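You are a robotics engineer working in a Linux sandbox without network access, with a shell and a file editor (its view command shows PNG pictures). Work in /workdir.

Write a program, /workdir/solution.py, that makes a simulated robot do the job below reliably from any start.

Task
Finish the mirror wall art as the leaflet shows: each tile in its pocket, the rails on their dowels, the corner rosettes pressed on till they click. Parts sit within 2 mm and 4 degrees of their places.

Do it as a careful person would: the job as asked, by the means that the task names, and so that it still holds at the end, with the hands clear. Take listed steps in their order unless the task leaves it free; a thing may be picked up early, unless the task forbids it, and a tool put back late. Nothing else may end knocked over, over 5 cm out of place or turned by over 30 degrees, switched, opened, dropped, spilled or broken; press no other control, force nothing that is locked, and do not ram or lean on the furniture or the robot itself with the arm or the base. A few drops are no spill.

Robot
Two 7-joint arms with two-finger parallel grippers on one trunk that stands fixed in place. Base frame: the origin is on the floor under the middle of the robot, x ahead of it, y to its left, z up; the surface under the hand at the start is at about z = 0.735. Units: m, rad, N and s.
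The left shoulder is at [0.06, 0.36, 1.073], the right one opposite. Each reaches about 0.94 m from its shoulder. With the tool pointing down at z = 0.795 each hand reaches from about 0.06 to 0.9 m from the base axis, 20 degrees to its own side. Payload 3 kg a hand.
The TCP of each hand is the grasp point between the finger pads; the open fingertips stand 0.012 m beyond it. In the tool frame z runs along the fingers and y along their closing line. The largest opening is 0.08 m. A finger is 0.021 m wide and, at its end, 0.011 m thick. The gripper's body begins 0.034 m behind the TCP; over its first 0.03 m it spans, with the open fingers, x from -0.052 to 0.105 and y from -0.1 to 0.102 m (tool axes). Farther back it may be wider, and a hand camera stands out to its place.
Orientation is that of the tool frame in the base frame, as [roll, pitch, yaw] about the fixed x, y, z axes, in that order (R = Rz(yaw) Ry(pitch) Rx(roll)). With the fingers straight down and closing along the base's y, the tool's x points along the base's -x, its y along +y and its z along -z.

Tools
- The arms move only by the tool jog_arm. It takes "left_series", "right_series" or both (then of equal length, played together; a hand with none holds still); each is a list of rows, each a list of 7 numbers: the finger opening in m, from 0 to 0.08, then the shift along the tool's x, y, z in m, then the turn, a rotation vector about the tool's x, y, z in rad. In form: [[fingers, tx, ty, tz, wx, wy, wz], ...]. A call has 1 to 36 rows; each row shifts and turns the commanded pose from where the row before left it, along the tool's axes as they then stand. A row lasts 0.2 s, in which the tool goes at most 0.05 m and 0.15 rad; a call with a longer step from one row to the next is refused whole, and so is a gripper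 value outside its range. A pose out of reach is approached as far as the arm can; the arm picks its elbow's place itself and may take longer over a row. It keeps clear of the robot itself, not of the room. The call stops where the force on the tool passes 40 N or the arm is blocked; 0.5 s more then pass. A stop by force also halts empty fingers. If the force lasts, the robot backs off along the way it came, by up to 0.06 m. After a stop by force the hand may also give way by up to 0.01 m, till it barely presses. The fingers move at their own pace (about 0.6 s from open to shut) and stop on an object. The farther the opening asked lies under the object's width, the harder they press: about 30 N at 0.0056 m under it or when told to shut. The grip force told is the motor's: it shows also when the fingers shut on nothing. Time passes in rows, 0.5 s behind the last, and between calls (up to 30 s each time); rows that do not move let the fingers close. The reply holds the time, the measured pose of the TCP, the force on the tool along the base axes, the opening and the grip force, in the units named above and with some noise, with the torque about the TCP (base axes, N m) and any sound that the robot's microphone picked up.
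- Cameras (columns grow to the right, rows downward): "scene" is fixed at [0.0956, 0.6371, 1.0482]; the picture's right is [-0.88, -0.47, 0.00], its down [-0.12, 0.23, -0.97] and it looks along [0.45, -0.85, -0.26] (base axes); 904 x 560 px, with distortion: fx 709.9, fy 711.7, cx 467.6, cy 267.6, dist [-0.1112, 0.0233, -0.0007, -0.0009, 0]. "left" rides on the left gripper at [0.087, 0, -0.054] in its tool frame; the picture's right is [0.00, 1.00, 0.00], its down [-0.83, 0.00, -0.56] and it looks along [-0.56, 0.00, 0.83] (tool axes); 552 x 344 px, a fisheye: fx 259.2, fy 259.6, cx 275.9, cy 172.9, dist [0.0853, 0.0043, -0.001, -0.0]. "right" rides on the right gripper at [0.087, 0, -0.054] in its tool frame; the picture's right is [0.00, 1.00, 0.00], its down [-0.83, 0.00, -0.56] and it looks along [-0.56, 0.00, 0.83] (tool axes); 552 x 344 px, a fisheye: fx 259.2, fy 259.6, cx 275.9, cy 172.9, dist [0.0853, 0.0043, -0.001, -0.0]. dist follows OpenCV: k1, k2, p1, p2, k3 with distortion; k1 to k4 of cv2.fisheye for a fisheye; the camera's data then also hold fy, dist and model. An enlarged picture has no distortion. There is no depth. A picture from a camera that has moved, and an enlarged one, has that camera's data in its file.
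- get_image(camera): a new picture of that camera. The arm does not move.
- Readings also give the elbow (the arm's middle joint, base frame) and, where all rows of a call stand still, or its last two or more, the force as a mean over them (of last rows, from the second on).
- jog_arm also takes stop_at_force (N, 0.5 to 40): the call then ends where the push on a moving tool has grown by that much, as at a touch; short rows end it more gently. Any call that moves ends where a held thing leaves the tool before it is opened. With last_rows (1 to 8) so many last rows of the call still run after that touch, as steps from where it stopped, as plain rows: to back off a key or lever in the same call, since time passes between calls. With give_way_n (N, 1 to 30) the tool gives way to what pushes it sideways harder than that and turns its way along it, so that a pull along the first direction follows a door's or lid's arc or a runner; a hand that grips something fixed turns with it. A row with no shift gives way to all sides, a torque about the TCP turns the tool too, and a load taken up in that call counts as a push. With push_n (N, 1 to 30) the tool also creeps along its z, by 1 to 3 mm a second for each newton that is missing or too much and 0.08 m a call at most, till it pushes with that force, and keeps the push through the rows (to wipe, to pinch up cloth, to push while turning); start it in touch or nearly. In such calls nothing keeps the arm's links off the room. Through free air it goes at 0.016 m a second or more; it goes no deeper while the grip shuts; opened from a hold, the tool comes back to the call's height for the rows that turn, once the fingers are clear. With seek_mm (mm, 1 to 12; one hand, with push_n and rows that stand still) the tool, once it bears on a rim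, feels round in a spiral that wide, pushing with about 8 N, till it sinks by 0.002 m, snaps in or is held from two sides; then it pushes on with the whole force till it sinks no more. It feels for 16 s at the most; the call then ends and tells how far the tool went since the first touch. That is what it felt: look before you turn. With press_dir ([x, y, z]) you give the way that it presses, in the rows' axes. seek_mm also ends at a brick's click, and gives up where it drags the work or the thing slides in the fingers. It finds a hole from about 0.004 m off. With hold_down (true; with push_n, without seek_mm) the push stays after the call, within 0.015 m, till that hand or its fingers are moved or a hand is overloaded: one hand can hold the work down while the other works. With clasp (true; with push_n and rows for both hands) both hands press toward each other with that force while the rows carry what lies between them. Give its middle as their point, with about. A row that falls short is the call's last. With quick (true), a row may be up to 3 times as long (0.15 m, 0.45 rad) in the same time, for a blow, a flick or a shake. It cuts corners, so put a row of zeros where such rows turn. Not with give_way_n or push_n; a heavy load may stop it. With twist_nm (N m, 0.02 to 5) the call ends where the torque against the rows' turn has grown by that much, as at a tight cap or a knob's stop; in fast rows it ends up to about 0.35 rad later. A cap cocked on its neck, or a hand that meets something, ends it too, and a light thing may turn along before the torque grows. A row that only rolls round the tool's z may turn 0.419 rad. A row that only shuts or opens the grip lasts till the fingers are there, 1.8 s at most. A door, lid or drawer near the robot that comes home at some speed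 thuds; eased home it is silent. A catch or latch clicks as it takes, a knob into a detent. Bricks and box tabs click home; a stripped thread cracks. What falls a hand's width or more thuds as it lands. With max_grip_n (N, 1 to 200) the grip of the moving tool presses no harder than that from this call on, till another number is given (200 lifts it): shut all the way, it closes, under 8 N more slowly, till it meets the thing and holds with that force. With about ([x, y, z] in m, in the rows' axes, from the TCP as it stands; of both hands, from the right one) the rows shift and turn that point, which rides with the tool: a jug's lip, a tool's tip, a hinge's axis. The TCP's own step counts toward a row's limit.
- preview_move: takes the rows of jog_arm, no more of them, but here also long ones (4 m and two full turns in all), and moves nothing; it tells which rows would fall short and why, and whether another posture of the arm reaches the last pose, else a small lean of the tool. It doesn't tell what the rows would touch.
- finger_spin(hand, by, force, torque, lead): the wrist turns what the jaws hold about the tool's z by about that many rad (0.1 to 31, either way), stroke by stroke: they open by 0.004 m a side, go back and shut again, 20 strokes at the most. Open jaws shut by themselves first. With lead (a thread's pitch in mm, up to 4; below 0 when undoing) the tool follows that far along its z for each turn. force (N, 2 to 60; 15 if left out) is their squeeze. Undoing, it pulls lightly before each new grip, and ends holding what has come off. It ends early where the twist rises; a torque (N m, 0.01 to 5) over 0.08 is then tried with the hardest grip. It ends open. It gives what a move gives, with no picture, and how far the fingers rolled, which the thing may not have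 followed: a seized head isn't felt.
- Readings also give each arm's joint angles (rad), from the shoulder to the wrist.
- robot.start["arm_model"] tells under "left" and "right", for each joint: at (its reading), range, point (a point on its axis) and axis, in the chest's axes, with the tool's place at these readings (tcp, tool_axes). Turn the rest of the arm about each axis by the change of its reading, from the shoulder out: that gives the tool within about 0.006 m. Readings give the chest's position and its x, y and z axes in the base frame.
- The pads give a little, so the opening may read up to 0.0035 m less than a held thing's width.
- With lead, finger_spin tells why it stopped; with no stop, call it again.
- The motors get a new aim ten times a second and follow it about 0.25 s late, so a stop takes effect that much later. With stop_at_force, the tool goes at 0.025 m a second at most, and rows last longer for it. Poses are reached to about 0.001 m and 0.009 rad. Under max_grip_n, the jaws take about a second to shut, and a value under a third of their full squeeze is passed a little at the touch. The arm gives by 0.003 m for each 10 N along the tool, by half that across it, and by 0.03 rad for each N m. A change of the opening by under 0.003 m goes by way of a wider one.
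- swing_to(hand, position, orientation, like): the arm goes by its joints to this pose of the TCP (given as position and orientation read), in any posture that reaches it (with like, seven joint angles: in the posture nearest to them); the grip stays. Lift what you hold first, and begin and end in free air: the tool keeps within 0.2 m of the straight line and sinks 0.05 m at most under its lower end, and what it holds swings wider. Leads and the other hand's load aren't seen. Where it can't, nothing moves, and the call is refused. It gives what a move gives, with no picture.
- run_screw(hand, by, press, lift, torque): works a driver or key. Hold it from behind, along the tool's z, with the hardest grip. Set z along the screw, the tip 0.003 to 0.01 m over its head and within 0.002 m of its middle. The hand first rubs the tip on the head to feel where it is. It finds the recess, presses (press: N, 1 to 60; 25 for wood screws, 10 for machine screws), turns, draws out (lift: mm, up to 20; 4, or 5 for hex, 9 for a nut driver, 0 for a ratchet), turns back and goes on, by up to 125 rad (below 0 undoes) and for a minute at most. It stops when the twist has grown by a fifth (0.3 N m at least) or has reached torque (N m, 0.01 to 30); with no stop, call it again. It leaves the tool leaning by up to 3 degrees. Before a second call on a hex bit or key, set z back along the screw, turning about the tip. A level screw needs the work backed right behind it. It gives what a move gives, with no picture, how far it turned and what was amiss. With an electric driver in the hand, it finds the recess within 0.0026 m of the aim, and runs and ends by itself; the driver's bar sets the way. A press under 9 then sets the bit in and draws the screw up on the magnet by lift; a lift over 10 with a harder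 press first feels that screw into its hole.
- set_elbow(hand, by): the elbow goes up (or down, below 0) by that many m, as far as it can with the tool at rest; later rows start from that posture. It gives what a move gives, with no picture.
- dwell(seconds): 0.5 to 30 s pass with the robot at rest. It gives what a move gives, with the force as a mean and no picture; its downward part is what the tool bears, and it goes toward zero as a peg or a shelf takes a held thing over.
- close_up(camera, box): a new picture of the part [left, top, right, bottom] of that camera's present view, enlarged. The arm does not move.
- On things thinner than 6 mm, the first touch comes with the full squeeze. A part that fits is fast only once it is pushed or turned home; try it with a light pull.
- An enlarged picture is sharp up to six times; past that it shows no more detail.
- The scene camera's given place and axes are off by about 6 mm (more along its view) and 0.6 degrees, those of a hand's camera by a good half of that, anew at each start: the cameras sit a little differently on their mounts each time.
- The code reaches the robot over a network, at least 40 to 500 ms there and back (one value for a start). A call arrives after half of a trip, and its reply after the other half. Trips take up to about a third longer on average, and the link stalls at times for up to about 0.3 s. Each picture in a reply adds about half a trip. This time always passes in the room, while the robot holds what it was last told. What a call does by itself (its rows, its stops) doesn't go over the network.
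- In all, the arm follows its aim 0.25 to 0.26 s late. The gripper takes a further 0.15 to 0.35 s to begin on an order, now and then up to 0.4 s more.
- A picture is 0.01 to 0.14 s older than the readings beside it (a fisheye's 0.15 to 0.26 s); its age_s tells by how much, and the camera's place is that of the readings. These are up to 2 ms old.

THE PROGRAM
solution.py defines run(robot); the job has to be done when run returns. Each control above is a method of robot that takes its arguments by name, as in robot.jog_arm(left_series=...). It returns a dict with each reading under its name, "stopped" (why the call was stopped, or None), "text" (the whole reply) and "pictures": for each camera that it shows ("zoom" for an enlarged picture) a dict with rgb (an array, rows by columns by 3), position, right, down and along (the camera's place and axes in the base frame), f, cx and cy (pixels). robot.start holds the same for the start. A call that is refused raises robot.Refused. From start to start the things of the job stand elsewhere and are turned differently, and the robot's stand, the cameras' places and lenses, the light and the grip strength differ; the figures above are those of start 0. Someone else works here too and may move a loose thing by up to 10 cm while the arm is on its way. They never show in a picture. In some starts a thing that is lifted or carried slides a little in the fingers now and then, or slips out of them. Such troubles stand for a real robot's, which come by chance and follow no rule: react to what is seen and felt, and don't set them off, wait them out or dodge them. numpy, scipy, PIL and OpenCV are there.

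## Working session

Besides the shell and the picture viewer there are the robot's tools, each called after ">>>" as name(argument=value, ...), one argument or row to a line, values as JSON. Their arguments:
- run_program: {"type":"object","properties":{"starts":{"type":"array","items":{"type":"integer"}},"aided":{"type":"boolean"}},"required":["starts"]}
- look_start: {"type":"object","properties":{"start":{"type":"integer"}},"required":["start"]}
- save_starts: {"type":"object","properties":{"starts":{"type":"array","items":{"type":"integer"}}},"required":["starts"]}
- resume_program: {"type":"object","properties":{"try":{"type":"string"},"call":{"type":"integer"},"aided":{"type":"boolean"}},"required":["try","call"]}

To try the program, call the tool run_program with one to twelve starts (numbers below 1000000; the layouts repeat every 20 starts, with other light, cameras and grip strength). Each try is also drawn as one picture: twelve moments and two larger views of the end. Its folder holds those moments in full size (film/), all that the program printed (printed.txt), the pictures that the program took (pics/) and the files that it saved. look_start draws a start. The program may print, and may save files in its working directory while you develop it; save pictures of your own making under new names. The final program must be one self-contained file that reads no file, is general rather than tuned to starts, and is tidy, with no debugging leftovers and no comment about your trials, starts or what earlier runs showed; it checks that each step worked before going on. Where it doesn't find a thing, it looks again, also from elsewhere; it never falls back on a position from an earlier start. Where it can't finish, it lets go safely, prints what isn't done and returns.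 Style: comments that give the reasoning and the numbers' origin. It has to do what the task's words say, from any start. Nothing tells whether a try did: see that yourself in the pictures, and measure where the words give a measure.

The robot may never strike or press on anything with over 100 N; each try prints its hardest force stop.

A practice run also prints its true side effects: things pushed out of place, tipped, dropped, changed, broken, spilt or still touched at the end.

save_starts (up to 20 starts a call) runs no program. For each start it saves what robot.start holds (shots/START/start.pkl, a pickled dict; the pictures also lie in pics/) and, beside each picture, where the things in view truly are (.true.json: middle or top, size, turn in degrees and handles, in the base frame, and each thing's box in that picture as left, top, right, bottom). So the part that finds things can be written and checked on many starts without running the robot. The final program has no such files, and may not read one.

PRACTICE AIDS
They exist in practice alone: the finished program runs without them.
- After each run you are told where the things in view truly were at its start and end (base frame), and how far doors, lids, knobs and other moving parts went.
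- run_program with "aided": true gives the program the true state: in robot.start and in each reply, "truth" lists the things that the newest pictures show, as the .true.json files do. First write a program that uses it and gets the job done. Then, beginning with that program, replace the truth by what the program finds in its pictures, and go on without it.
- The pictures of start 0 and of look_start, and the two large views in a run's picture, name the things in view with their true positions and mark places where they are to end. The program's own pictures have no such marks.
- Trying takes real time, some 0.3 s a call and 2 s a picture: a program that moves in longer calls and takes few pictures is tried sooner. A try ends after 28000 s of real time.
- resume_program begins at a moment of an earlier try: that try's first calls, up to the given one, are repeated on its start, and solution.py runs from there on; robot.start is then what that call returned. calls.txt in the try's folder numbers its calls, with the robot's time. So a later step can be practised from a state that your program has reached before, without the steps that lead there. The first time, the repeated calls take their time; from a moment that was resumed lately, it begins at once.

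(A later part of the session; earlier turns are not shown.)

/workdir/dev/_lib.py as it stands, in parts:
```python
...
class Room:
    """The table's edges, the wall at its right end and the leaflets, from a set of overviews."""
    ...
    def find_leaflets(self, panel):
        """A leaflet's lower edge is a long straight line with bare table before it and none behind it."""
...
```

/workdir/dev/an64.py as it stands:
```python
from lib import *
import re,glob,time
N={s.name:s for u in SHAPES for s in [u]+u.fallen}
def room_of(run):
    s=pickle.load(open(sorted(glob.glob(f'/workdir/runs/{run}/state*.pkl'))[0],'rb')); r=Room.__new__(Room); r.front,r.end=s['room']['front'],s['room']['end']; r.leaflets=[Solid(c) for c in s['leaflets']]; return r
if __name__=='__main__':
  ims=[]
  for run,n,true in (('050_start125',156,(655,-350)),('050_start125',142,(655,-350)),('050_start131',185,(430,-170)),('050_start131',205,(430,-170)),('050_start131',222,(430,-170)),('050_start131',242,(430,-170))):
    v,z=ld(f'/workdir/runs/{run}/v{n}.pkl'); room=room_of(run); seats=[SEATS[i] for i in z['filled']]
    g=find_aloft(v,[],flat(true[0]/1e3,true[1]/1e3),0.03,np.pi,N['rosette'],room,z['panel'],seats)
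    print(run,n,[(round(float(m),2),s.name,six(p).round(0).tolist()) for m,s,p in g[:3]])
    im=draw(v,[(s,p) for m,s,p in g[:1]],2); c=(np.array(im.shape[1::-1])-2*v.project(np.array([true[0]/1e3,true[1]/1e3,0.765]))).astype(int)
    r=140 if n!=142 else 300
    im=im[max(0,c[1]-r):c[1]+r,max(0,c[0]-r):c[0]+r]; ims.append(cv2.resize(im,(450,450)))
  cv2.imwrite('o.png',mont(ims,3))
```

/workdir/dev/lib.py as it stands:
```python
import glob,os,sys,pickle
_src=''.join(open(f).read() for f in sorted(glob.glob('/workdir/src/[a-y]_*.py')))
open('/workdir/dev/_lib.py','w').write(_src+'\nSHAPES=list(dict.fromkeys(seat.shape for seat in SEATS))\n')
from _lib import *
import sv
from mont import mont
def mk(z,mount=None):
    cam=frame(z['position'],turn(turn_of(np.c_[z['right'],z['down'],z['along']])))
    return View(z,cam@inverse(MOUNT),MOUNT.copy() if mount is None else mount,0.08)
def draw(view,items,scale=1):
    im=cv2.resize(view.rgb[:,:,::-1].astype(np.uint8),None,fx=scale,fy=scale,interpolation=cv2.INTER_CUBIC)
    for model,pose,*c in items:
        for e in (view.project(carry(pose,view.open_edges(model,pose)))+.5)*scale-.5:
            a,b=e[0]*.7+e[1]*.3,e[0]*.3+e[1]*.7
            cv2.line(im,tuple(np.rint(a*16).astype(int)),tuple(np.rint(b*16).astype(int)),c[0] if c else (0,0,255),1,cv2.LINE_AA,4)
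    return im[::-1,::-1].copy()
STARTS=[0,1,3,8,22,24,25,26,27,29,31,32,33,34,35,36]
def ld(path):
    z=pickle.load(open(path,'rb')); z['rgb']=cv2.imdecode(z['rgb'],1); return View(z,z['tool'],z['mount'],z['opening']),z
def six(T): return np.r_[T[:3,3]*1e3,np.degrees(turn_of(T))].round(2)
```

```bash
cd /workdir; grep ' room ' runs/055_start137/log.txt | head -7 | cut -c1-700; sed -n '1,/^def identify/p' src/d_survey.py; grep -n "survey$\| room " runs/055_start137/log.txt | cut -c1-40 | head -14; grep -n "fit v[0-9]* panel" runs/055_start137/log.txt | sed -n '1,400p' | awk '{print $2,$4}' | uniq | head -60 | tr '\n' ' '
```

```text
69s c41  room 0.159 -0.638 5 [400.6, -202.3, 735.0, -87.3] <black tile 40 x 20 0.53 [0.491, 0.14]> <black tile 55 x 24 0.84 [0.415, 0.165]> <black tile 61 x 30 0.45 [0.387, 0.085]> <rosette 0.81 [0.581, -0.135]> <silver tile 57 x 20 0.56 [0.511, 0.07]> <silver tile 45 x 24 0.79 [0.557, 0.204]> <long rail 0.73 [0.447, -0.47]> <long rail 0.95 [0.447, -0.431]> <silver tile 50 x 30 0.74 [0.589, 0.101]> <rosette 0.79 [0.599, -0.375]> <black tile 40 x 20 0.80 [0.595, -0.06]> <rosette 0.79 [0.582, -0.306]> <rosette 0.78 [0.606, -0.245]> <short rail 0.83 [0.492, -0.517]> <black tile 61 x 30 0.79 [0.677, 0.138]> <silver tile 53 x 30 0.81 [0.308, -0.007]> <short rail 0.84 [0.361, -0.578]> <silver tile
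144s c66  room 0.26 -0.638 4 [400.7, -202.2, 735.0, -87.3] <gold tile 47 x 20 0.62 [0.492, 0.142]> <silver tile 57 x 20 0.60 [0.511, 0.07]> <black tile 61 x 30 0.45 [0.38, 0.072]> <silver tile 57 x 20 0.71 [0.333, 0.202]> <black tile 55 x 24 0.76 [0.414, 0.165]> <long rail 0.95 [0.447, -0.431]> <silver tile 45 x 24 0.80 [0.557, 0.205]> <short rail 0.84 [0.492, -0.517]> <rosette 0.81 [0.581, -0.136]> <silver tile 50 x 30 0.76 [0.59, 0.1]> <long rail 0.91 [0.446, -0.47]> <rosette 0.80 [0.599, -0.375]> <rosette 0.79 [0.606, -0.245]> <black tile 40 x 20 0.82 [0.595, -0.06]> <rosette 0.80 [0.582, -0.306]> <short rail 0.77 [0.361, -0.579]> <silver tile 57 x 20 0.46 [0.468, 0.311]> <black tile 61 x
407s c241  room 0.159 -0.638 5 [400.4, -202.3, 735.0, -87.4] <gold tile 47 x 20 0.52 [0.488, 0.14]> <black tile 55 x 24 0.66 [0.415, 0.165]> <silver tile 57 x 20 0.54 [0.511, 0.07]> <long rail 0.95 [0.447, -0.431]> <long rail 0.94 [0.447, -0.47]> <rosette 0.78 [0.582, -0.135]> <silver tile 45 x 24 0.81 [0.557, 0.205]> <black tile 55 x 24 0.58 [0.38, 0.027]> <rosette 0.78 [0.599, -0.375]> <rosette 0.79 [0.606, -0.245]> <black tile 40 x 20 0.79 [0.596, -0.061]> <rosette 0.81 [0.582, -0.306]> <short rail 0.79 [0.492, -0.517]> <short rail 0.85 [0.361, -0.578]> <silver tile 53 x 30 0.43 [0.469, 0.308]> <silver tile 57 x 20 0.50 [0.512, 0.386]> 21
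686s c395  room 0.159 -0.638 5 [400.3, -202.5, 735.0, -87.3] <black tile 55 x 24 0.82 [0.414, 0.166]> <silver tile 57 x 20 0.58 [0.511, 0.07]> <silver tile 45 x 24 0.79 [0.557, 0.206]> <rosette 0.81 [0.581, -0.136]> <long rail 0.72 [0.447, -0.47]> <long rail 0.96 [0.447, -0.431]> <rosette 0.79 [0.599, -0.375]> <rosette 0.80 [0.582, -0.306]> <rosette 0.80 [0.606, -0.245]> <black tile 55 x 24 0.43 [0.468, 0.308]> <short rail 0.87 [0.492, -0.517]> <short rail 0.84 [0.361, -0.578]> <silver tile 45 x 24 0.52 [0.521, 0.389]> <silver tile 45 x 24 0.54 [0.515, 0.441]> <silver tile 45 x 24 0.54 [0.48, 0.397]> 19
820s c465  room 0.26 -0.638 4 [400.6, -202.1, 735.0, -87.3] <silver tile 57 x 20 0.56 [0.511, 0.07]> <black tile 55 x 24 0.83 [0.414, 0.165]> <long rail 0.93 [0.447, -0.431]> <silver tile 57 x 20 0.66 [0.333, 0.2]> <long rail 0.92 [0.447, -0.47]> <long rail 0.85 [0.47, -0.518]> <rosette 0.80 [0.581, -0.136]> <silver tile 45 x 24 0.81 [0.557, 0.205]> <rosette 0.80 [0.599, -0.375]> <rosette 0.80 [0.606, -0.245]> <short rail 0.79 [0.361, -0.578]> <rosette 0.78 [0.582, -0.305]> <silver tile 57 x 20 0.42 [0.469, 0.309]> <silver tile 57 x 20 0.47 [0.361, 0.387]> <silver tile 57 x 20 0.49 [0.505, 0.388]> 16
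1049s c578  room 0.159 -0.638 5 [401.1, -202.1, 735.0, -87.2] <long rail 0.93 [0.447, -0.431]> <rosette 0.80 [0.581, -0.135]> <long rail 0.91 [0.447, -0.47]> <rosette 0.78 [0.599, -0.375]> <rosette 0.79 [0.606, -0.245]> <rosette 0.81 [0.582, -0.306]> <short rail 0.84 [0.492, -0.517]> <short rail 0.84 [0.361, -0.578]> <silver tile 45 x 24 0.42 [0.509, 0.442]> 16
1205s c653  room 0.26 -0.638 4 [401.3, -202.3, 735.0, -87.2] <silver tile 45 x 24 0.70 [0.36, 0.195]> <rosette 0.80 [0.582, -0.136]> <long rail 0.73 [0.446, -0.47]> <long rail 0.93 [0.447, -0.431]> <rosette 0.78 [0.599, -0.375]> <rosette 0.81 [0.582, -0.306]> <rosette 0.81 [0.606, -0.245]> <short rail 0.78 [0.361, -0.578]> <short rail 0.85 [0.492, -0.517]> <rosette 0.41 [0.359, 0.314]> <silver tile 45 x 24 0.44 [0.363, 0.386]> <silver tile 45 x 24 0.45 [0.504, 0.386]> <silver tile 45 x 24 0.48 [0.508, 0.442]> 14

# ---------------------------------------------------------------- the table and what is on it

CELL = 1.5 * MM                                    # about one pixel of an overview
PLAN = np.stack(np.meshgrid(np.arange(0.1, 1.1, CELL), np.arange(-0.85, 0.55, CELL), [TABLE], indexing="ij"), -1)[:, :, 0]
LEAFLET = (0.42, 0.125, 0.29, 0.22)                # width, set-back and height of the top, depth of the foot
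GOOD = 0.53                                        # a part's own shape matches by 0.6 to 0.95, foreign things by under 0.5
TALLEST = 40 * MM                                  # nothing loose on the table is higher than a rosette


def blue_level(views):
    """The ratio of blue to red that parts the blue table from the warm room, for this camera and light."""
    blue = np.concatenate([(view.logs[..., 2] - view.logs[..., 0]).ravel() for view in views]).clip(-0.35, 0.5)
    level = 0.0
    for _ in range(10):
        level = (blue[blue > level].mean() + blue[blue <= level].mean()) / 2
    return level


def bare_table(view, level, within=True):
    """Which pixels show the bare table. Black and silver are nearly neutral, so they are
    told by their difference from the table around them."""
    logs = view.logs
    bare = within & (logs[..., 2] - logs[..., 0] > level) & (view.rgb.min(2) < 240)       # glare has no colour
    for _ in range(2):
        weight = bare.astype(np.float32)
        around = cv2.blur(logs * weight[..., None], (61, 61)) / (cv2.blur(weight, (61, 61))[..., None] + 1e-6)
        off = logs - around
        bare &= (off[..., 2] - off[..., 0] > -0.09) & (np.abs(off.mean(2)) < 0.4)
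    return bare


def silhouette(view, points):
    """The pixels that the hull of these points covers."""
    mask = np.zeros(view.rgb.shape[:2], np.uint8)
    pixels = view.project(points).clip(-1e4, 1e4)
    return cv2.fillConvexPoly(mask, cv2.convexHull(np.rint(pixels).astype(np.int32)), 1) > 0


def covered_by(view, solids, border=0):
    """The pixels that show these solids or are within so many pixels of them."""
    mask = np.zeros(view.rgb.shape[:2], bool)
    for solid in solids:
        mask |= silhouette(view, solid.corners)
    return ndimage.binary_dilation(mask, iterations=border) if border else mask


def in_sight(view):
    """The pixels that the fingers leave free."""
    return ~covered_by(view, view.fingers())


def lay_flat(view, mask):
    """A mask of pixels as a mask on the plan of the table."""
    return cv2.remap(mask.astype(np.uint8), view.project(PLAN).astype(np.float32), None, cv2.INTER_NEAREST) > 0


class Room:
    """The table's edges, the wall at its right end and the leaflets, from a set of overviews."""

    def __init__(self, views):
        self.level = blue_level(views)
        seen = np.any([lay_flat(view, in_sight(view)) for view in views], 0)
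        bare = np.any([lay_flat(view, in_sight(view) & bare_table(view, self.level)) for view in views], 0)
        labels, _ = ndimage.label(cv2.morphologyEx(bare.astype(np.uint8), cv2.MORPH_OPEN, np.ones((3, 3))))
        sizes = np.bincount(labels[labels > 0])
        table = labels == sizes.argmax()
        # Parts hide the table's edges in places, so the outermost rows and columns count.
        self.front = np.percentile(PLAN[table.argmax(0)[table.any(0)], 0, 0], 30) - CELL / 2
        self.end = np.percentile(PLAN[0, table.argmax(1)[table.any(1)], 1], 25) - CELL / 2
        self.top = (PLAN[..., 0] > self.front) & (PLAN[..., 1] > self.end)
        self.bare, self.seen = bare & self.top, seen
        self.wall = block((-1, 2), (-2, self.end - 2 * MM), (0, 2))       # the table stands 2 mm off it
        self.slab = block((-1, 2), (-2, 2), (0, TABLE))
        # Where a thing may be stood: on the table, 25 mm from its edges and from all that is out of sight.
        table = cv2.morphologyEx(table.astype(np.uint8), cv2.MORPH_CLOSE, np.ones((61, 61)))
        self.inland = cv2.erode(table, np.ones((33, 33))) > 0
        self.leaflets = []

    def panel_guess(self):
        """Where a covered patch of the panel's size has bare table all round it."""
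        covered = cv2.resize(np.where(self.seen & self.top, 1.0 - 2 * self.bare, 0).astype(np.float32), None,
                             fx=0.5, fy=0.5, interpolation=cv2.INTER_AREA)
        axis = np.arange(-70, 71) * 2 * CELL
        spots = np.stack(np.meshgrid(axis, axis, [TABLE], indexing="ij"), -1)[:, :, 0]
        best = -np.inf, None
        for yaw in np.radians(np.arange(-180, 0, 3)):
            out = (np.abs(carry(inverse(flat(0, 0, yaw)), spots)[..., :2]) - np.array(BASE[:2]) * MM).max(-1)
            inner, rim = out < 0, (out > 3 * MM) & (out < 18 * MM)
            scores = cv2.filter2D(covered, -1, (inner / inner.sum() - rim / rim.sum()).astype(np.float32),
                                  borderType=cv2.BORDER_CONSTANT)
            row, column = np.unravel_index(scores.argmax(), scores.shape)
            if scores.max() > best[0]:
                best = scores.max(), flat(*PLAN[2 * row, 2 * column, :2] + CELL / 2, yaw)
        return best[1]

    def find_leaflets(self, panel):
        """A leaflet's lower edge is a long straight line with bare table before it and none behind it."""
        depth = int(0.06 / CELL)
        covered = ~self.bare & self.seen & ~near_panel(panel, PLAN, 0.03)
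        behind = ndimage.minimum_filter1d(covered | ~self.seen, depth, axis=0, origin=-(depth // 2))
        points = PLAN[1:][behind[1:] & covered[1:] & self.bare[:-1]]
        self.leaflets, (width, back, height, foot) = [], LEAFLET
        while len(points):
            votes = []
            for yaw in np.radians(np.arange(-25, 25, 0.25)):
                offsets = np.sort(points @ heading(yaw))
                counts = np.searchsorted(offsets, offsets + 3 * CELL) - np.arange(len(offsets))
                votes.append((counts.max(), yaw, offsets[counts.argmax()] + 1.5 * CELL))
            count, yaw, offset = max(votes)
            if count * CELL < 0.08:
                break
            edge = flat(*(offset * heading(yaw))[:2], yaw)
            local = carry(inverse(edge), points)
            on_line = np.flatnonzero(np.abs(local[:, 0]) < 3 * CELL)
            on_line = on_line[local[on_line, 1].argsort()]
            run = max(np.split(on_line, np.flatnonzero(np.diff(local[on_line, 1]) > 0.05) + 1), key=len)
            ends = local[run[[0, -1]], 1]
            points = np.delete(points, run, 0)
            if len(run) * CELL < 0.08:
                continue
            # What is missing of its width lies at the end that is out of sight, or else at either.
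            hidden = np.array([not self.has(self.seen, carry(edge, (0, end + side * 0.02, 0)))
                               for end, side in zip(ends, (-1, 1))])
            missing = max(0.0, width - (ends[1] - ends[0]))
            ends += np.array([-1, 1]) * (missing * hidden if hidden.any() else min(missing, 0.04))
            corners = [(x, y, z) for y in ends for x, z in ((-2 * MM, 0), (back, height), (foot, height), (foot, 0))]
            self.leaflets.append(Solid(carry(edge, corners)))

    def free_of(self, view, solids, border):
        """The pixels that lie within the table's edges and this many pixels off the leaflets and these solids."""
        spots = view.on_level(np.indices(view.rgb.shape[1::-1]).T, TABLE)
        within = (spots[..., 0] > self.front + 2 * MM) & (spots[..., 1] > self.end + 2 * MM)
        return within & ~covered_by(view, self.leaflets + solids, border)

    @staticmethod
    def has(mask, points):
        """Looks points up in a mask on the plan."""
        cells = np.rint((np.asarray(points)[..., :2] - PLAN[0, 0, :2]) / CELL).astype(int)
        cells = cells.clip(0, np.array(mask.shape) - 1)
        return mask[cells[..., 0], cells[..., 1]]


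def near_panel(panel, points, margin):
    return (np.abs(carry(inverse(panel), points)[..., :2]) < np.array(BASE[:2]) * MM + margin).all(-1)


class Thing:
    """Something loose. Its shape is a guess until a close look has settled it; None is no part of ours."""

    def __init__(self, guesses, solid=None):
        self.guesses, self.settled, self.looks, self.moves, self.doubt = guesses, False, 0, 0, 0.0
        self.match, self.shape, self.pose = guesses[0] if guesses else (0.0, None, None)
        self.solid = solid or self.shape.hull.at(self.pose)

    @property
    def spot(self):
        return self.solid.corners.mean(0)

    @property
    def is_rail(self):
        return self.shape is not None and self.shape.kind == "rail"

    @property
    def sort(self):
        """The shape that it has when it stands upright."""
        return self.shape and self.shape.upright

    @property
    def fallen(self):
        return self.shape is not self.sort

    @property
    def aloft(self):
        """Whether it lies on something else than the table."""
        return self.pose[2, 3] > TABLE + 3 * MM

    def stands_at(self, pose):
        self.pose, self.solid, self.doubt = pose, self.shape.hull.at(pose), 0.0

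    def moved_to(self, pose, doubt):
        """It is sure to be there within the doubt, maybe another way up, but needs a new look."""
        poses = {shape: pose @ self.shape.fall @ inverse(shape.fall) for shape in [self.sort, *self.sort.fallen]}
        self.shape, pose = max(poses.items(), key=lambda item: item[1][2, 2])
        self.stands_at(pose)
        self.settled, self.looks, self.doubt, self.match = False, 0, doubt, 1.0
        self.guesses, self.moves = [(1.0, self.shape, pose)], self.moves + 1


def colour_odds(view, shape, pose):
    """What the colour takes off a match. The mirror tops may show anything, so it counts only mildly."""
    logs, corners = view.logs, carry(pose, shape.corners)
    inner = silhouette(view, corners)
    around = silhouette(view, corners.mean(0) + 1.8 * (corners - corners.mean(0))) & ~inner
    if inner.sum() < 20 or around.sum() < 20 or np.median(view.rgb[inner, 1]) > 220:      # glare has no colour
        return 0.0
    off = logs[inner] - np.median(logs[around], 0)
    gold = np.clip((-np.percentile(off[:, 2] - off[:, 0], 10) - 0.45) / 0.2, 0, 1)
    dark = np.clip((-np.percentile(off.mean(1), 35) - 0.1) / 0.4, 0, 1)
    return {"gold": 0.15 * (1 - gold), "black": 0.15 * gold + 0.08 * (1 - dark),
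            "silver": 0.15 * gold + 0.08 * dark}[shape.colour]


def identify(view, shapes, spot, radius, yaw=0.0, swing=np.pi, props=()):
1:0s c0 survey
16:69s c41  room 0.159 -0.638 5 [400.6, 
23:114s c51 survey
27:144s c66  room 0.26 -0.638 4 [400.7, 
120:379s c226 survey
124:407s c241  room 0.159 -0.638 5 [400.
202:656s c379 survey
207:686s c395  room 0.159 -0.638 5 [400.
229:789s c449 survey
234:820s c465  room 0.26 -0.638 4 [400.6
303:1019s c563 survey
307:1049s c578  room 0.159 -0.638 5 [401
332:1174s c637 survey
337:1205s c653  room 0.26 -0.638 4 [401.
c16 v7 c19 v8 c22 v9 c25 v10 c28 v11 c32 v12 c35 v13 c38 v14 c41 v15 c66 v24 c81 v28 c92 v29 c120 v37 c129 v38 c213 v66 c218 v67 c226 v68 c241 v75 c260 v78 c269 v79 c286 v82 c298 v83 c321 v87 c329 v88 c395 v109 c465 v133 c480 v136 c487 v137 c504 v141 c515 v142 c528 v145 c538 v146 c578 v156 c653 v179 c664 v182 c673 v183 c685 v186 c694 v187 c723 v196 c736 v199 c747 v200 c761 v203 c770 v204 c822 v214 c836 v217 c844 v218 c876 v227 c913 v239 c953 v251 c990 v263 c1017 v269 c1024 v270 c1050 v278 c1098 v291 c1107 v292 c1131 v296 c1143 v297 c1166 v301 c1187 v308 c1201 v311 
```

```bash
cd /workdir/dev; cat > an71.py <<'E'
from an64 import *
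import sys
ims=[]
for first in (103,127):
    vs=[ld(f'/workdir/runs/055_start137/v{n}.pkl') for n in range(first,first+6)]
    z=vs[0][1]; vs=[v for v,_ in vs]
    r=Room(vs); r.find_leaflets(z['panel'])
    print(r.level,r.front,r.end,[l.corners[[0,4],:2].round(3).tolist() for l in r.leaflets])
    im=np.dstack([r.bare*200,r.seen*60,r.top*60]).astype(np.uint8)[::-1,::-1]
    ims.append(cv2.resize(im,(825,590)))
    if first==103: pics=[cv2.resize(draw(v,[],1),(550,343)) for v in vs]
cv2.imwrite('o.png',np.vstack([np.hstack(ims),np.hstack(pics[:3]),np.hstack(pics[3:])]))
E
python3 an71.py
```

```text
0.094327345 0.15925000000000006 -0.6377500000000077 [[[0.936, -0.113], [0.936, 0.307]], [[0.659, -0.453], [0.706, -0.03]], [[0.184, 0.176], [0.184, 0.596]], [[0.613, 0.21], [0.61, 0.63]], [[0.94, -0.919], [0.934, -0.499]]]
0.09295137 0.2597500000000002 -0.6377500000000077 [[[0.936, -0.133], [0.936, 0.324]], [[0.659, -0.453], [0.707, -0.032]], [[0.614, 0.21], [0.609, 0.63]], [[0.938, -0.902], [0.934, -0.483]]]
```

View /workdir/dev/o.png

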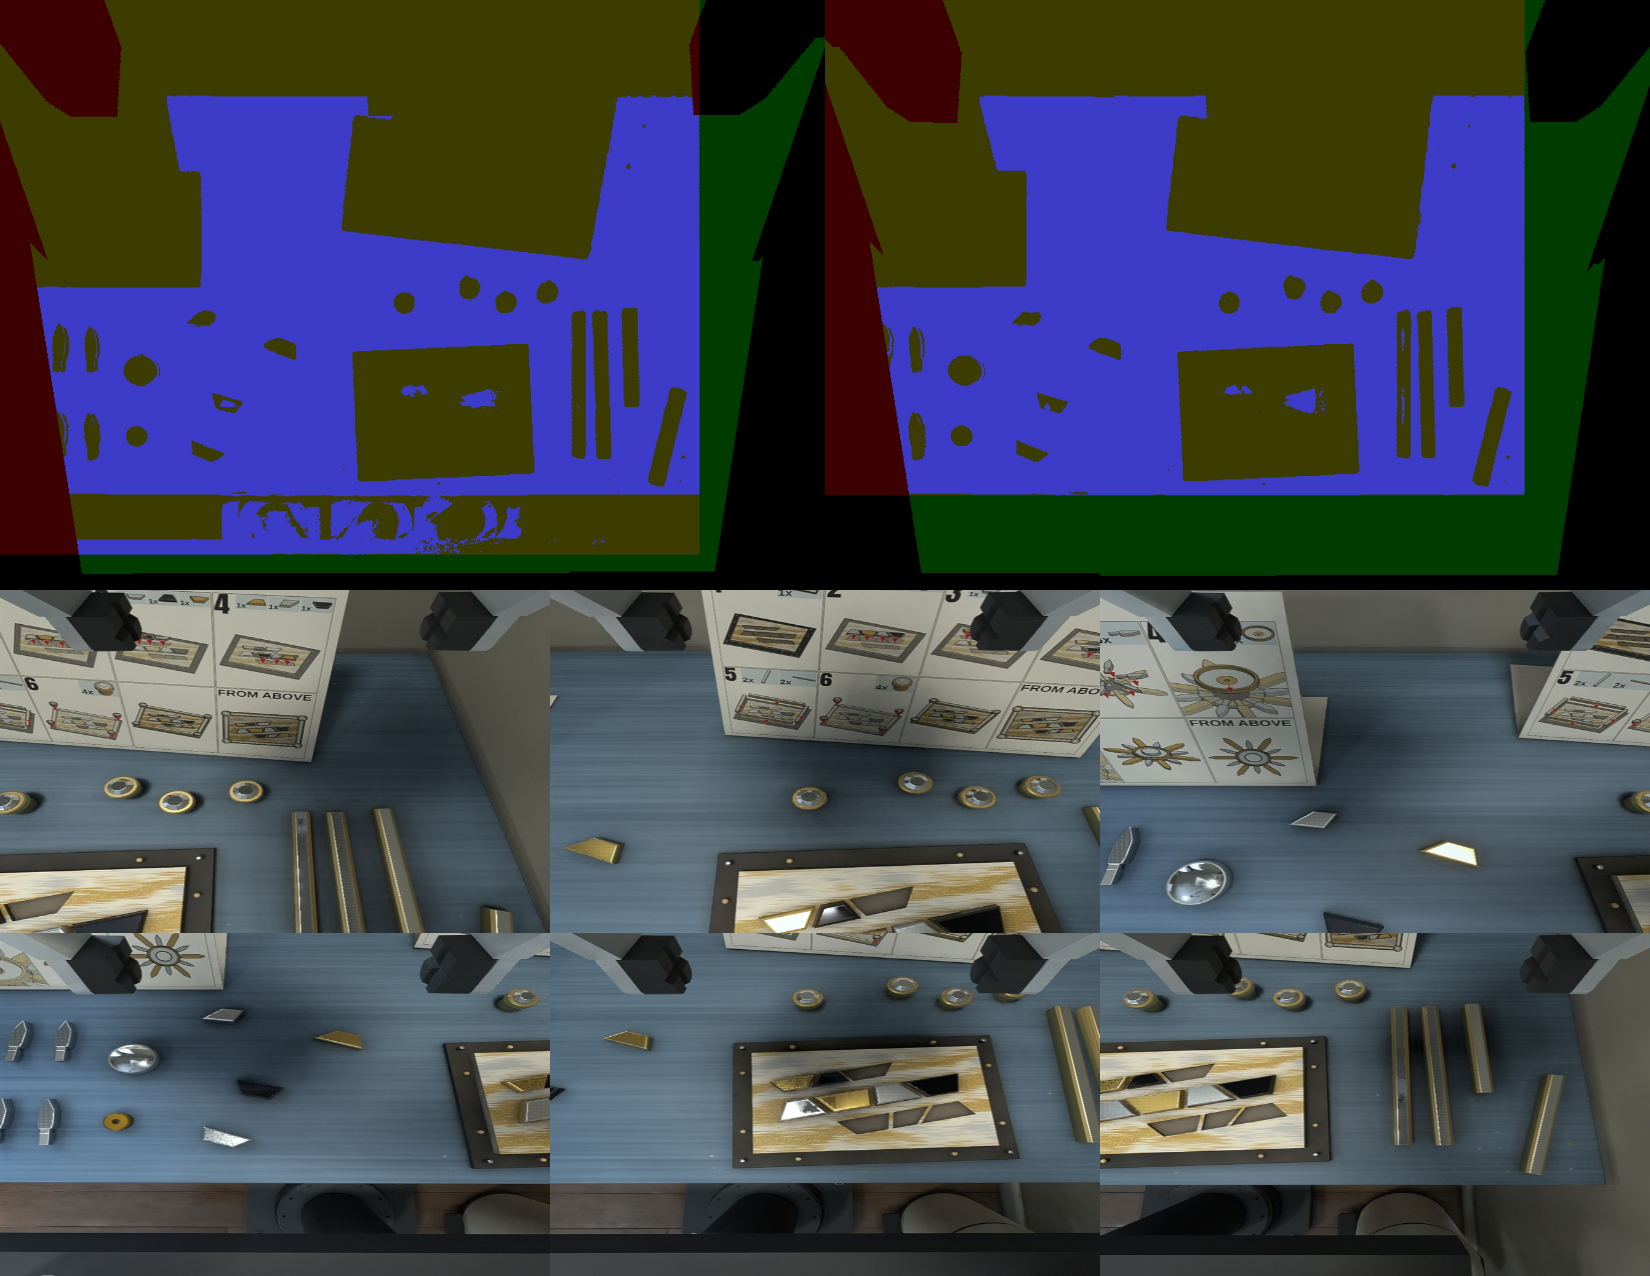

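```bash
cd /workdir; cat src/e_arm.py; sed -n 1,90p src/a_geom.py
```

```text
# ---------------------------------------------------------------- the arms

OPEN = 0.08                                        # the fingers' widest opening
CRUISE = TABLE + 0.06                              # what is carried clears a rosette on the panel by 13 mm
CARRYING = (0.02, 0.1)                             # shift and turn per row with a part, which is not to be flung if it slips
DOWN = np.diag([-1.0, 1.0, -1.0])                  # fingers down, camera toward the robot
# The hand in the tool's frame, from the robot's description and the pictures of it.
HAND = [block((-0.028, 0.028), ys, (-0.105, -0.034)) for ys in ((-0.104, 0), (0, 0.104))] + [
    block((-0.052, 0), (-0.019, 0.019), (-0.08, -0.037)),                       # box opposite the camera
    Solid([(x, y, z) for y in (-0.016, 0.016)                                   # camera and its bracket
           for x, z in ((0.106, -0.066), (0.091, -0.046), (0.084, -0.081), (0.02, -0.055), (0.02, -0.105))]),
    block((-0.044, 0.044), (-0.09, 0.044), (-0.16, -0.105)),                    # flange
    column(ring(circle(0.07, 8), 0), -0.28, -0.16),                             # wrist
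]


class Trouble(Exception):
    """A step did not go as planned, so the table has to be looked at anew."""


def hand_solids(tool, opening):
    return [solid.at(tool) for solid in HAND + finger_solids(opening)]


def hand_pose(position, yaw, lean=(0, 0, 0)):
    """The tool pointing down, turned by yaw, then leaned by a level rotation vector."""
    return frame(position, turn(lean) @ turn(UP * yaw) @ DOWN)


def toward(bearing, angle):
    """The lean that points the fingers along a bearing."""
    return np.cross(heading(bearing), UP) * angle


def yaw_and_lean(pose):
    axis = np.cross(pose[:3, 2], UP)
    lean = axis / np.sinc(np.arccos(np.clip(-pose[2, 2], -1, 1)) / np.pi)
    return yaw_of(turn(-lean) @ pose[:3, :3] @ DOWN), lean


def camera_pose(target, distance, yaw, pitch):
    """The tool's pose at which its camera looks at a point from a distance; at pitch 0.6, straight down."""
    pose = hand_pose((0, 0, 0), yaw, toward(yaw + np.pi, pitch))
    return shifted(pose, target - carry(pose @ MOUNT, (0, 0, distance)))


def clearance(solids, obstacles, enough):
    """The least gap between two sets of solids, counted up to enough."""
    least, (lows, highs) = enough, np.array([other.box for other in obstacles]).swapaxes(0, 1)
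    for solid in solids:
        for near in np.flatnonzero(np.maximum(lows - solid.box[1], solid.box[0] - highs).max(1) < least):
            least = min(least, solid.gap(obstacles[near]))
    return least


class Linkage:
    """An arm's joints by the robot's description, to foresee where the elbow goes. It takes many postures at once."""

    def __init__(self, model, chest):
        self.points, self.axes, self.angles = np.add(model["point"], chest), np.array(model["axis"]), model["at"]
        self.lows, self.highs = np.transpose(model["range"])
        self.forward = np.sign((self.points[5] - self.points[3]) @ self.axes[4])       # the forearm's axis, toward the hand
        self.tool = frame(np.add(model["tcp"], chest), turn(turn_of(np.transpose(model["tool_axes"]))))

    def place(self, postures):
        """The tool's poses, and each joint's point and axis."""
        moves = np.tile(np.eye(4), (len(postures), 7, 1, 1))
        turns, shifts = moves[..., :3, :3], moves[..., :3, 3]
        turns[:] = turn(((postures - self.angles)[..., None] * self.axes).reshape(-1, 3)).reshape(turns.shape)
        shifts[:] = self.points - np.einsum("njab,jb->nja", turns, self.points)
        for joint in range(1, 7):
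            moves[:, joint] = moves[:, joint - 1] @ moves[:, joint]
        points, axes = np.einsum("njab,sjb->snja", turns, [self.points, self.axes])
        return moves[:, -1] @ self.tool, points + shifts, axes

    @staticmethod
    def errors(tools, goals):
        turns = Rotation.from_matrix(goals[..., :3, :3] @ tools[:, :3, :3].swapaxes(1, 2))
        return np.c_[goals[..., :3, 3] - tools[:, :3, 3], turns.as_rotvec()]

    def step(self, postures, goal):
        """The robot makes the least change of its joints; one that is at its limit leaves the work to the others."""
        tools, points, axes = self.place(postures)
        errors = self.errors(tools, goal)
        gains = np.concatenate([np.cross(axes, tools[:, None, :3, 3] - points), axes], -1)
        change, free = np.zeros(postures.shape), np.ones(postures.shape, bool)
        for _ in range(2):
            used, rest = gains * free[..., None], errors - np.einsum("njk,nj->nk", gains, change * ~free)
            solved = used @ np.linalg.solve(used.swapaxes(1, 2) @ used + 1e-4 * np.eye(6), rest[..., None])
            wanted = postures + change * ~free + solved[..., 0]
            change, free = wanted.clip(self.lows, self.highs) - postures, (self.lows < wanted) & (wanted < self.highs)
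        return postures + change

    def play(self, postures, poses, obstacles):
        """Leads the arm along poses from each of the postures; returns the least room that each has to spare.

        The links count as balls of 0.055 m radius: two at the elbow, and four along the forearm, which
        passes beside the wrist. They are to keep 0.01 m off things. A twisted upper arm and a joint near
        its limit count as little room, and a tool that falls short as none.
        """
        count, passed = len(postures), []
        for pose in poses:
            postures = self.step(self.step(postures, pose), pose)
            passed.append(postures)
        postures = np.concatenate(passed)
        tools, points, axes = self.place(postures)
        balls = np.array([points[:, 3] + side * axes[:, 3] for side in (-0.055, 0.055)] +
                         [points[:, 5] - back * self.forward * axes[:, 4] + side * axes[:, 5]
                          for back, side in ((0, 0), (0, 0.075), (0.1, 0.06), (0.24, 0))])
        gaps = np.min([solid.heights(balls).max(-1).min(0) for solid in obstacles], 0) - 0.065
        limits = np.minimum(postures - self.lows, self.highs - postures).min(1)
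        misses = np.linalg.norm(self.errors(tools, np.repeat(poses, count, 0)) * np.repeat([1, 0.2], 3), axis=1)
        twists = np.maximum(0.015, 0.1 - 0.05 * np.abs(postures[:, 2]))
        return np.min([gaps, twists, 6 * MM + 0.15 * limits - 2 * misses], 0).reshape(-1, count).min(0)


class Arm:
    """One arm: its newest readings, its moves, its camera, and the thing that it holds."""

    def __init__(self, robot, side):
        self.robot, self.side = robot, side
        self.linkage = Linkage(robot.start["arm_model"][side], robot.start["chest position"])
        self.shoulder = self.linkage.points[0]
        self.mirror = 1 if side == "right" else -1           # the left arm's angles are those of a mirror image
        # The last joint turns the tool about its z, which points down; this is its range as a yaw.
        self.yaws = np.sort(-self.mirror * np.array([self.linkage.lows[6], self.linkage.highs[6]]))
        self.mount, self.grip = MOUNT, OPEN
        self.load = self.held = None               # the thing in the hand, and its pose in the tool's frame
        self.span, self.clicked = 0.0, False       # the opening with that thing between the fingers
        self.dropped = set()                       # the sorts of part that have slipped out of this hand
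        self.mishaps = []                          # poses that it did not get to, whatever was foreseen
        self.read(robot.start)
        self.lens = robot.start["pictures"][side]

    def read(self, reply):
        self.pose = frame(reply[self.side + "_position"],
                          Rotation.from_euler("xyz", reply[self.side + "_orientation"]).as_matrix())
        self.opening = reply[self.side + "_grip_width"]
        self.joints = np.array(reply[self.side + "_joint angles"])
        self.clicked |= "snap" in str(reply.get("heard"))

    @property
    def position(self):
        return self.pose[:3, 3]

    def bearing(self, point):
        return np.arctan2(*(point - self.shoulder)[1::-1])

    def wrist_yaw(self, pose):
        """The tool's yaw as the last joint has it, counted through that joint's range."""
        x, y, _ = (self.shoulder - pose[:3, 3]) @ pose[:3, :3]
        return wrap(np.arctan2(y, x) - self.yaws.mean()) + self.yaws.mean()

    def stretch(self, pose):
        """The distance from the shoulder to the point where the wrist's joints meet.

        By the arm's model that point is 0.207 m behind the TCP and 0.088 m to its side, toward the
        shoulder. The arm spans 0.213 m when folded and 0.719 m when stretched.
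        """
        back = self.shoulder - carry(pose, (0, 0, -0.207))
        along = back @ pose[:3, 2]
        return np.hypot(along, np.sqrt(back @ back - along ** 2) - 0.088)

    def strain(self, pose):
        """0 for a pose that is easily reached, 1 and more for one that is out of reach.

        The arm swings its elbow as it likes. That uses up to 0.5 rad of the last joint's range, and lets
        the hand come 0.04 m nearer than the folded arm spans. Near poses are hardest on the way down to them.
        One mishap at a pose makes others look better, and two rule it out.
        """
        failed = sum(0.5 for missed in self.mishaps if np.linalg.norm((pose - missed)[:3, 3]) < 0.03
                     and np.linalg.norm(turn_of(inverse(missed) @ pose)) < 0.2)
        spare = np.abs(self.yaws - self.wrist_yaw(pose)).min()
        folded = self.stretch(shifted(pose, UP * max(0.0, CRUISE + 0.025 - pose[2, 3])))
        return max(failed, (0.25 - folded) / 0.08, 1 - (0.707 - self.stretch(pose)) / 0.03, 1 - (spare - 0.1) / 0.6)

    def between(self, start, goal, step, swing):
        """Poses on the straight way to a goal, turning the way that the last joint allows."""
        (yaw, lean), (goal_yaw, goal_lean) = yaw_and_lean(start), yaw_and_lean(goal)
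        by = wrap(goal_yaw - yaw)
        if abs(by) > 0.2:
            by += 2 * np.pi * np.round((self.wrist_yaw(goal) - self.wrist_yaw(start) - by) / (2 * np.pi))
        way = goal[:3, 3] - start[:3, 3]
        count = int(max(np.linalg.norm(way) / step, (abs(by) + np.linalg.norm(goal_lean - lean)) / swing)) + 1
        return [hand_pose(start[:3, 3] + way * share, yaw + by * share, lean + (goal_lean - lean) * share)
                for share in np.arange(1, count + 1) / count]

    def along(self, way, step=0.03, swing=0.2):
        """Poses along a way, from its first one on."""
        return way[:1] + [pose for a, b in zip(way, way[1:]) for pose in self.between(a, b, step, swing)]

    def rows(self, goals, step=0.045, swing=0.14):
        """The rows that lead from the present pose through the goals."""
        poses = self.along([self.pose, *goals], step, swing)
        steps = [inverse(a) @ b for a, b in zip(poses, poses[1:])]
        return [[float(value) for value in (self.grip, *by[:3, 3], *turn_of(by))] for by in steps]

    def stage(self, like):
        """A pose in free air before the shoulder, with the wrist turned about as in another pose."""
        bearing = 0.25 * self.mirror
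        yaw = np.clip(self.wrist_yaw(like), *(self.yaws + (0.9, -0.9)))
        return hand_pose(self.shoulder + 0.43 * heading(bearing) - 0.06 * UP, bearing + yaw)

    def postures(self, stage):
        """Ways to hold the tool at a stage, the one with the elbow on top first, then with it ever farther aside."""
        twists = np.outer(sorted(np.linspace(-0.2, 0.2, 21), key=abs), (-1, 0, 1, 0, 0, 0, 0))
        postures = np.array([0.25, -0.3, 0, 2.5, 0, 0.9, -self.mirror * self.wrist_yaw(stage)])
        for _ in range(10):
            postures = self.linkage.step(postures + twists, stage)
        return self.linkage.step(self.linkage.step(postures, stage), stage)

    def can_follow(self, goals):
        """Asks the robot, which also knows where the arm would meet itself, and moves nothing for it."""
        ever_coarser = (self.rows(goals, 0.045 * scale, 0.14 * scale) for scale in itertools.count(1))
        finest = next(rows for rows in ever_coarser if len(rows) <= 36)
        try:
            reply = self.robot.preview_move(**{self.side + "_series": finest})
        except self.robot.Refused:
            return False
        return not reply.get(self.side + " hand would fall short")

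    def heed(self, reply, may_stop=False):
        """Takes in a move's reply; returns whether it was stopped. A stop that was not asked for is trouble."""
        self.read(reply)
        if self.load and self.opening < self.span - 4.5 * MM:      # the pads give 3.5 mm at most
            sort, self.load = self.load.sort, None
            self.dropped.add(sort)
            raise Trouble(f"the {sort.name} has slipped out of the hand")
        if reply["stopped"] and not may_stop:
            raise Trouble(f"the {self.side} arm {reply['stopped']}")
        return bool(reply["stopped"])

    def jog(self, rows, **options):
        """Plays rows, 36 to a call; returns whether a touch has stopped them."""
        return any(self.heed(self.robot.jog_arm(**{self.side + "_series": rows[first:first + 36]}, **options),
                             "stop_at_force" in options) for first in range(0, len(rows), 36))

    def move(self, *goals, step=0.045, rest=2):
        """Goes through the goals. The arm runs 0.25 s late: a row of rest keeps it from cutting a corner."""
        pace = (min(step, CARRYING[0]), CARRYING[1]) if self.load else (step,)
        self.jog(self.rows([goal for goal in goals for _ in range(2)] + [goals[-1]] * (rest - 1), *pace))

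    def lower(self, depth, force, step=1 * MM):
        """Goes straight down, slowly; returns whether a touch ended it."""
        return self.jog(self.rows([shifted(self.pose, -UP * depth)], step), stop_at_force=force)

    def settle(self, goal):
        """The arm takes its aim in steps of 1 mm and 0.009 rad, so half a diagonal of that is the best to ask for."""
        for _ in range(4):
            error = inverse(self.pose) @ goal
            if np.linalg.norm(error[:2, 3]) < 0.7 * MM and abs(error[2, 3]) < 0.8 * MM and abs(turn_of(error)[2]) < 0.006:
                return
            self.move(goal, rest=1)
        if np.linalg.norm(goal[:3, 3] - self.position) > 4 * MM:
            self.mishaps += [goal] * 2
            raise Trouble(f"the {self.side} arm falls short")

    def raise_elbow(self):
        self.heed(self.robot.set_elbow(hand=self.side, by=0.2))

    def swing(self, stage, posture):
        angles = Rotation.from_matrix(stage[:3, :3]).as_euler("xyz")
        try:
            self.heed(self.robot.swing_to(hand=self.side, position=stage[:3, 3].tolist(), orientation=angles.tolist(),
                                          like=posture.tolist()))
        except self.robot.Refused as refusal:
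            raise Trouble(f"the {self.side} arm can't change its posture ({refusal})") from None

    def fingers(self, opening):
        self.grip = float(np.clip(opening, 0, OPEN))
        self.jog(self.rows([self.pose] * 3))

    def look(self, points=None):
        """An enlarged picture that holds these points, or the widest that is of use."""
        lens, box = self.lens, (126, 0, 426, 290)
        if points is not None:
            seen = carry(inverse(self.pose @ self.mount), points)
            out = np.hypot(seen[:, 0], seen[:, 1]) + 1e-9
            angle = np.arctan2(out, seen[:, 2])
            radius = angle * np.polyval([*lens["dist"][3::-1], 1], angle ** 2)
            pixels = (lens["cx"], lens["cy"]) + lens["f"] * seen[:, :2] * (radius / out)[:, None]
            size = np.array(lens["rgb"].shape[1::-1]) - 1
            box = (*(pixels.min(0) - 2).clip(0, size - 20), *(pixels.max(0) + 2).clip(20, size))
        picture = self.robot.close_up(camera=self.side, box=[int(edge) for edge in box])["pictures"]["zoom"]
        # A picture's own axes are steadier than a reading's, but its place may sit 2 mm off from the readings.
        axes = turn(turn_of(np.column_stack([picture[key] for key in ("right", "down", "along")])))
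        return View(picture, frame(self.position, axes @ MOUNT[:3, :3].T), self.mount, self.opening)
import functools
import itertools

import cv2
import numpy as np
from scipy import ndimage
from scipy.optimize import least_squares
from scipy.spatial import ConvexHull
from scipy.spatial.transform import Rotation

MM = 0.001
TABLE = 0.735                      # height of the table top, from the robot's description
UP = np.array([0.0, 0.0, 1.0])


# ---------------------------------------------------------------- geometry

def frame(position=(0, 0, 0), axes=np.eye(3)):
    """A pose as a 4 x 4 matrix."""
    pose = np.eye(4)
    pose[:3, :3], pose[:3, 3] = axes, position
    return pose


def turn(vector):
    return Rotation.from_rotvec(vector).as_matrix()


def turn_of(axes):
    return Rotation.from_matrix(axes[:3, :3]).as_rotvec()


def nudge(six):
    """The pose that shifts by the first three numbers and turns by the last three."""
    return frame(six[:3], turn(six[3:6]))


def inverse(pose):
    return frame(-pose[:3, :3].T @ pose[:3, 3], pose[:3, :3].T)


def carry(pose, points):
    return np.asarray(points) @ pose[:3, :3].T + pose[:3, 3]


def flat(x, y, yaw=0.0, z=TABLE):
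    """The pose of a thing that stands upright."""
    return frame((x, y, z), turn(UP * yaw))


def laid(corners, rotation):
    """The pose that turns a body by a rotation vector and lays it on the ground, round the origin."""
    corners = corners @ turn(rotation).T
    return frame(-corners.min(0) - np.ptp(corners, axis=0) * (0.5, 0.5, 0), turn(rotation))


def yaw_of(pose):
    return np.arctan2(pose[1, 0], pose[0, 0])


def shifted(pose, by):
    return frame(pose[:3, 3] + by, pose[:3, :3])


def wrap(angle):
    return (angle + np.pi) % (2 * np.pi) - np.pi


def heading(angle):
    return np.array([np.cos(angle), np.sin(angle), 0.0])


def apart(a, b):
    """Distance between two points, seen from above."""
    return float(np.hypot(a[0] - b[0], a[1] - b[1]))


def ring(outline, z):
    return np.c_[outline, np.full(len(outline), z)]


def rectangle(half_x, half_y):
    return np.array([[-half_x, -half_y], [half_x, -half_y], [half_x, half_y], [-half_x, half_y]])


def circle(radius, count=24):
    angles = np.arange(count) * 2 * np.pi / count
    return radius * np.c_[np.cos(angles), np.sin(angles)]
```

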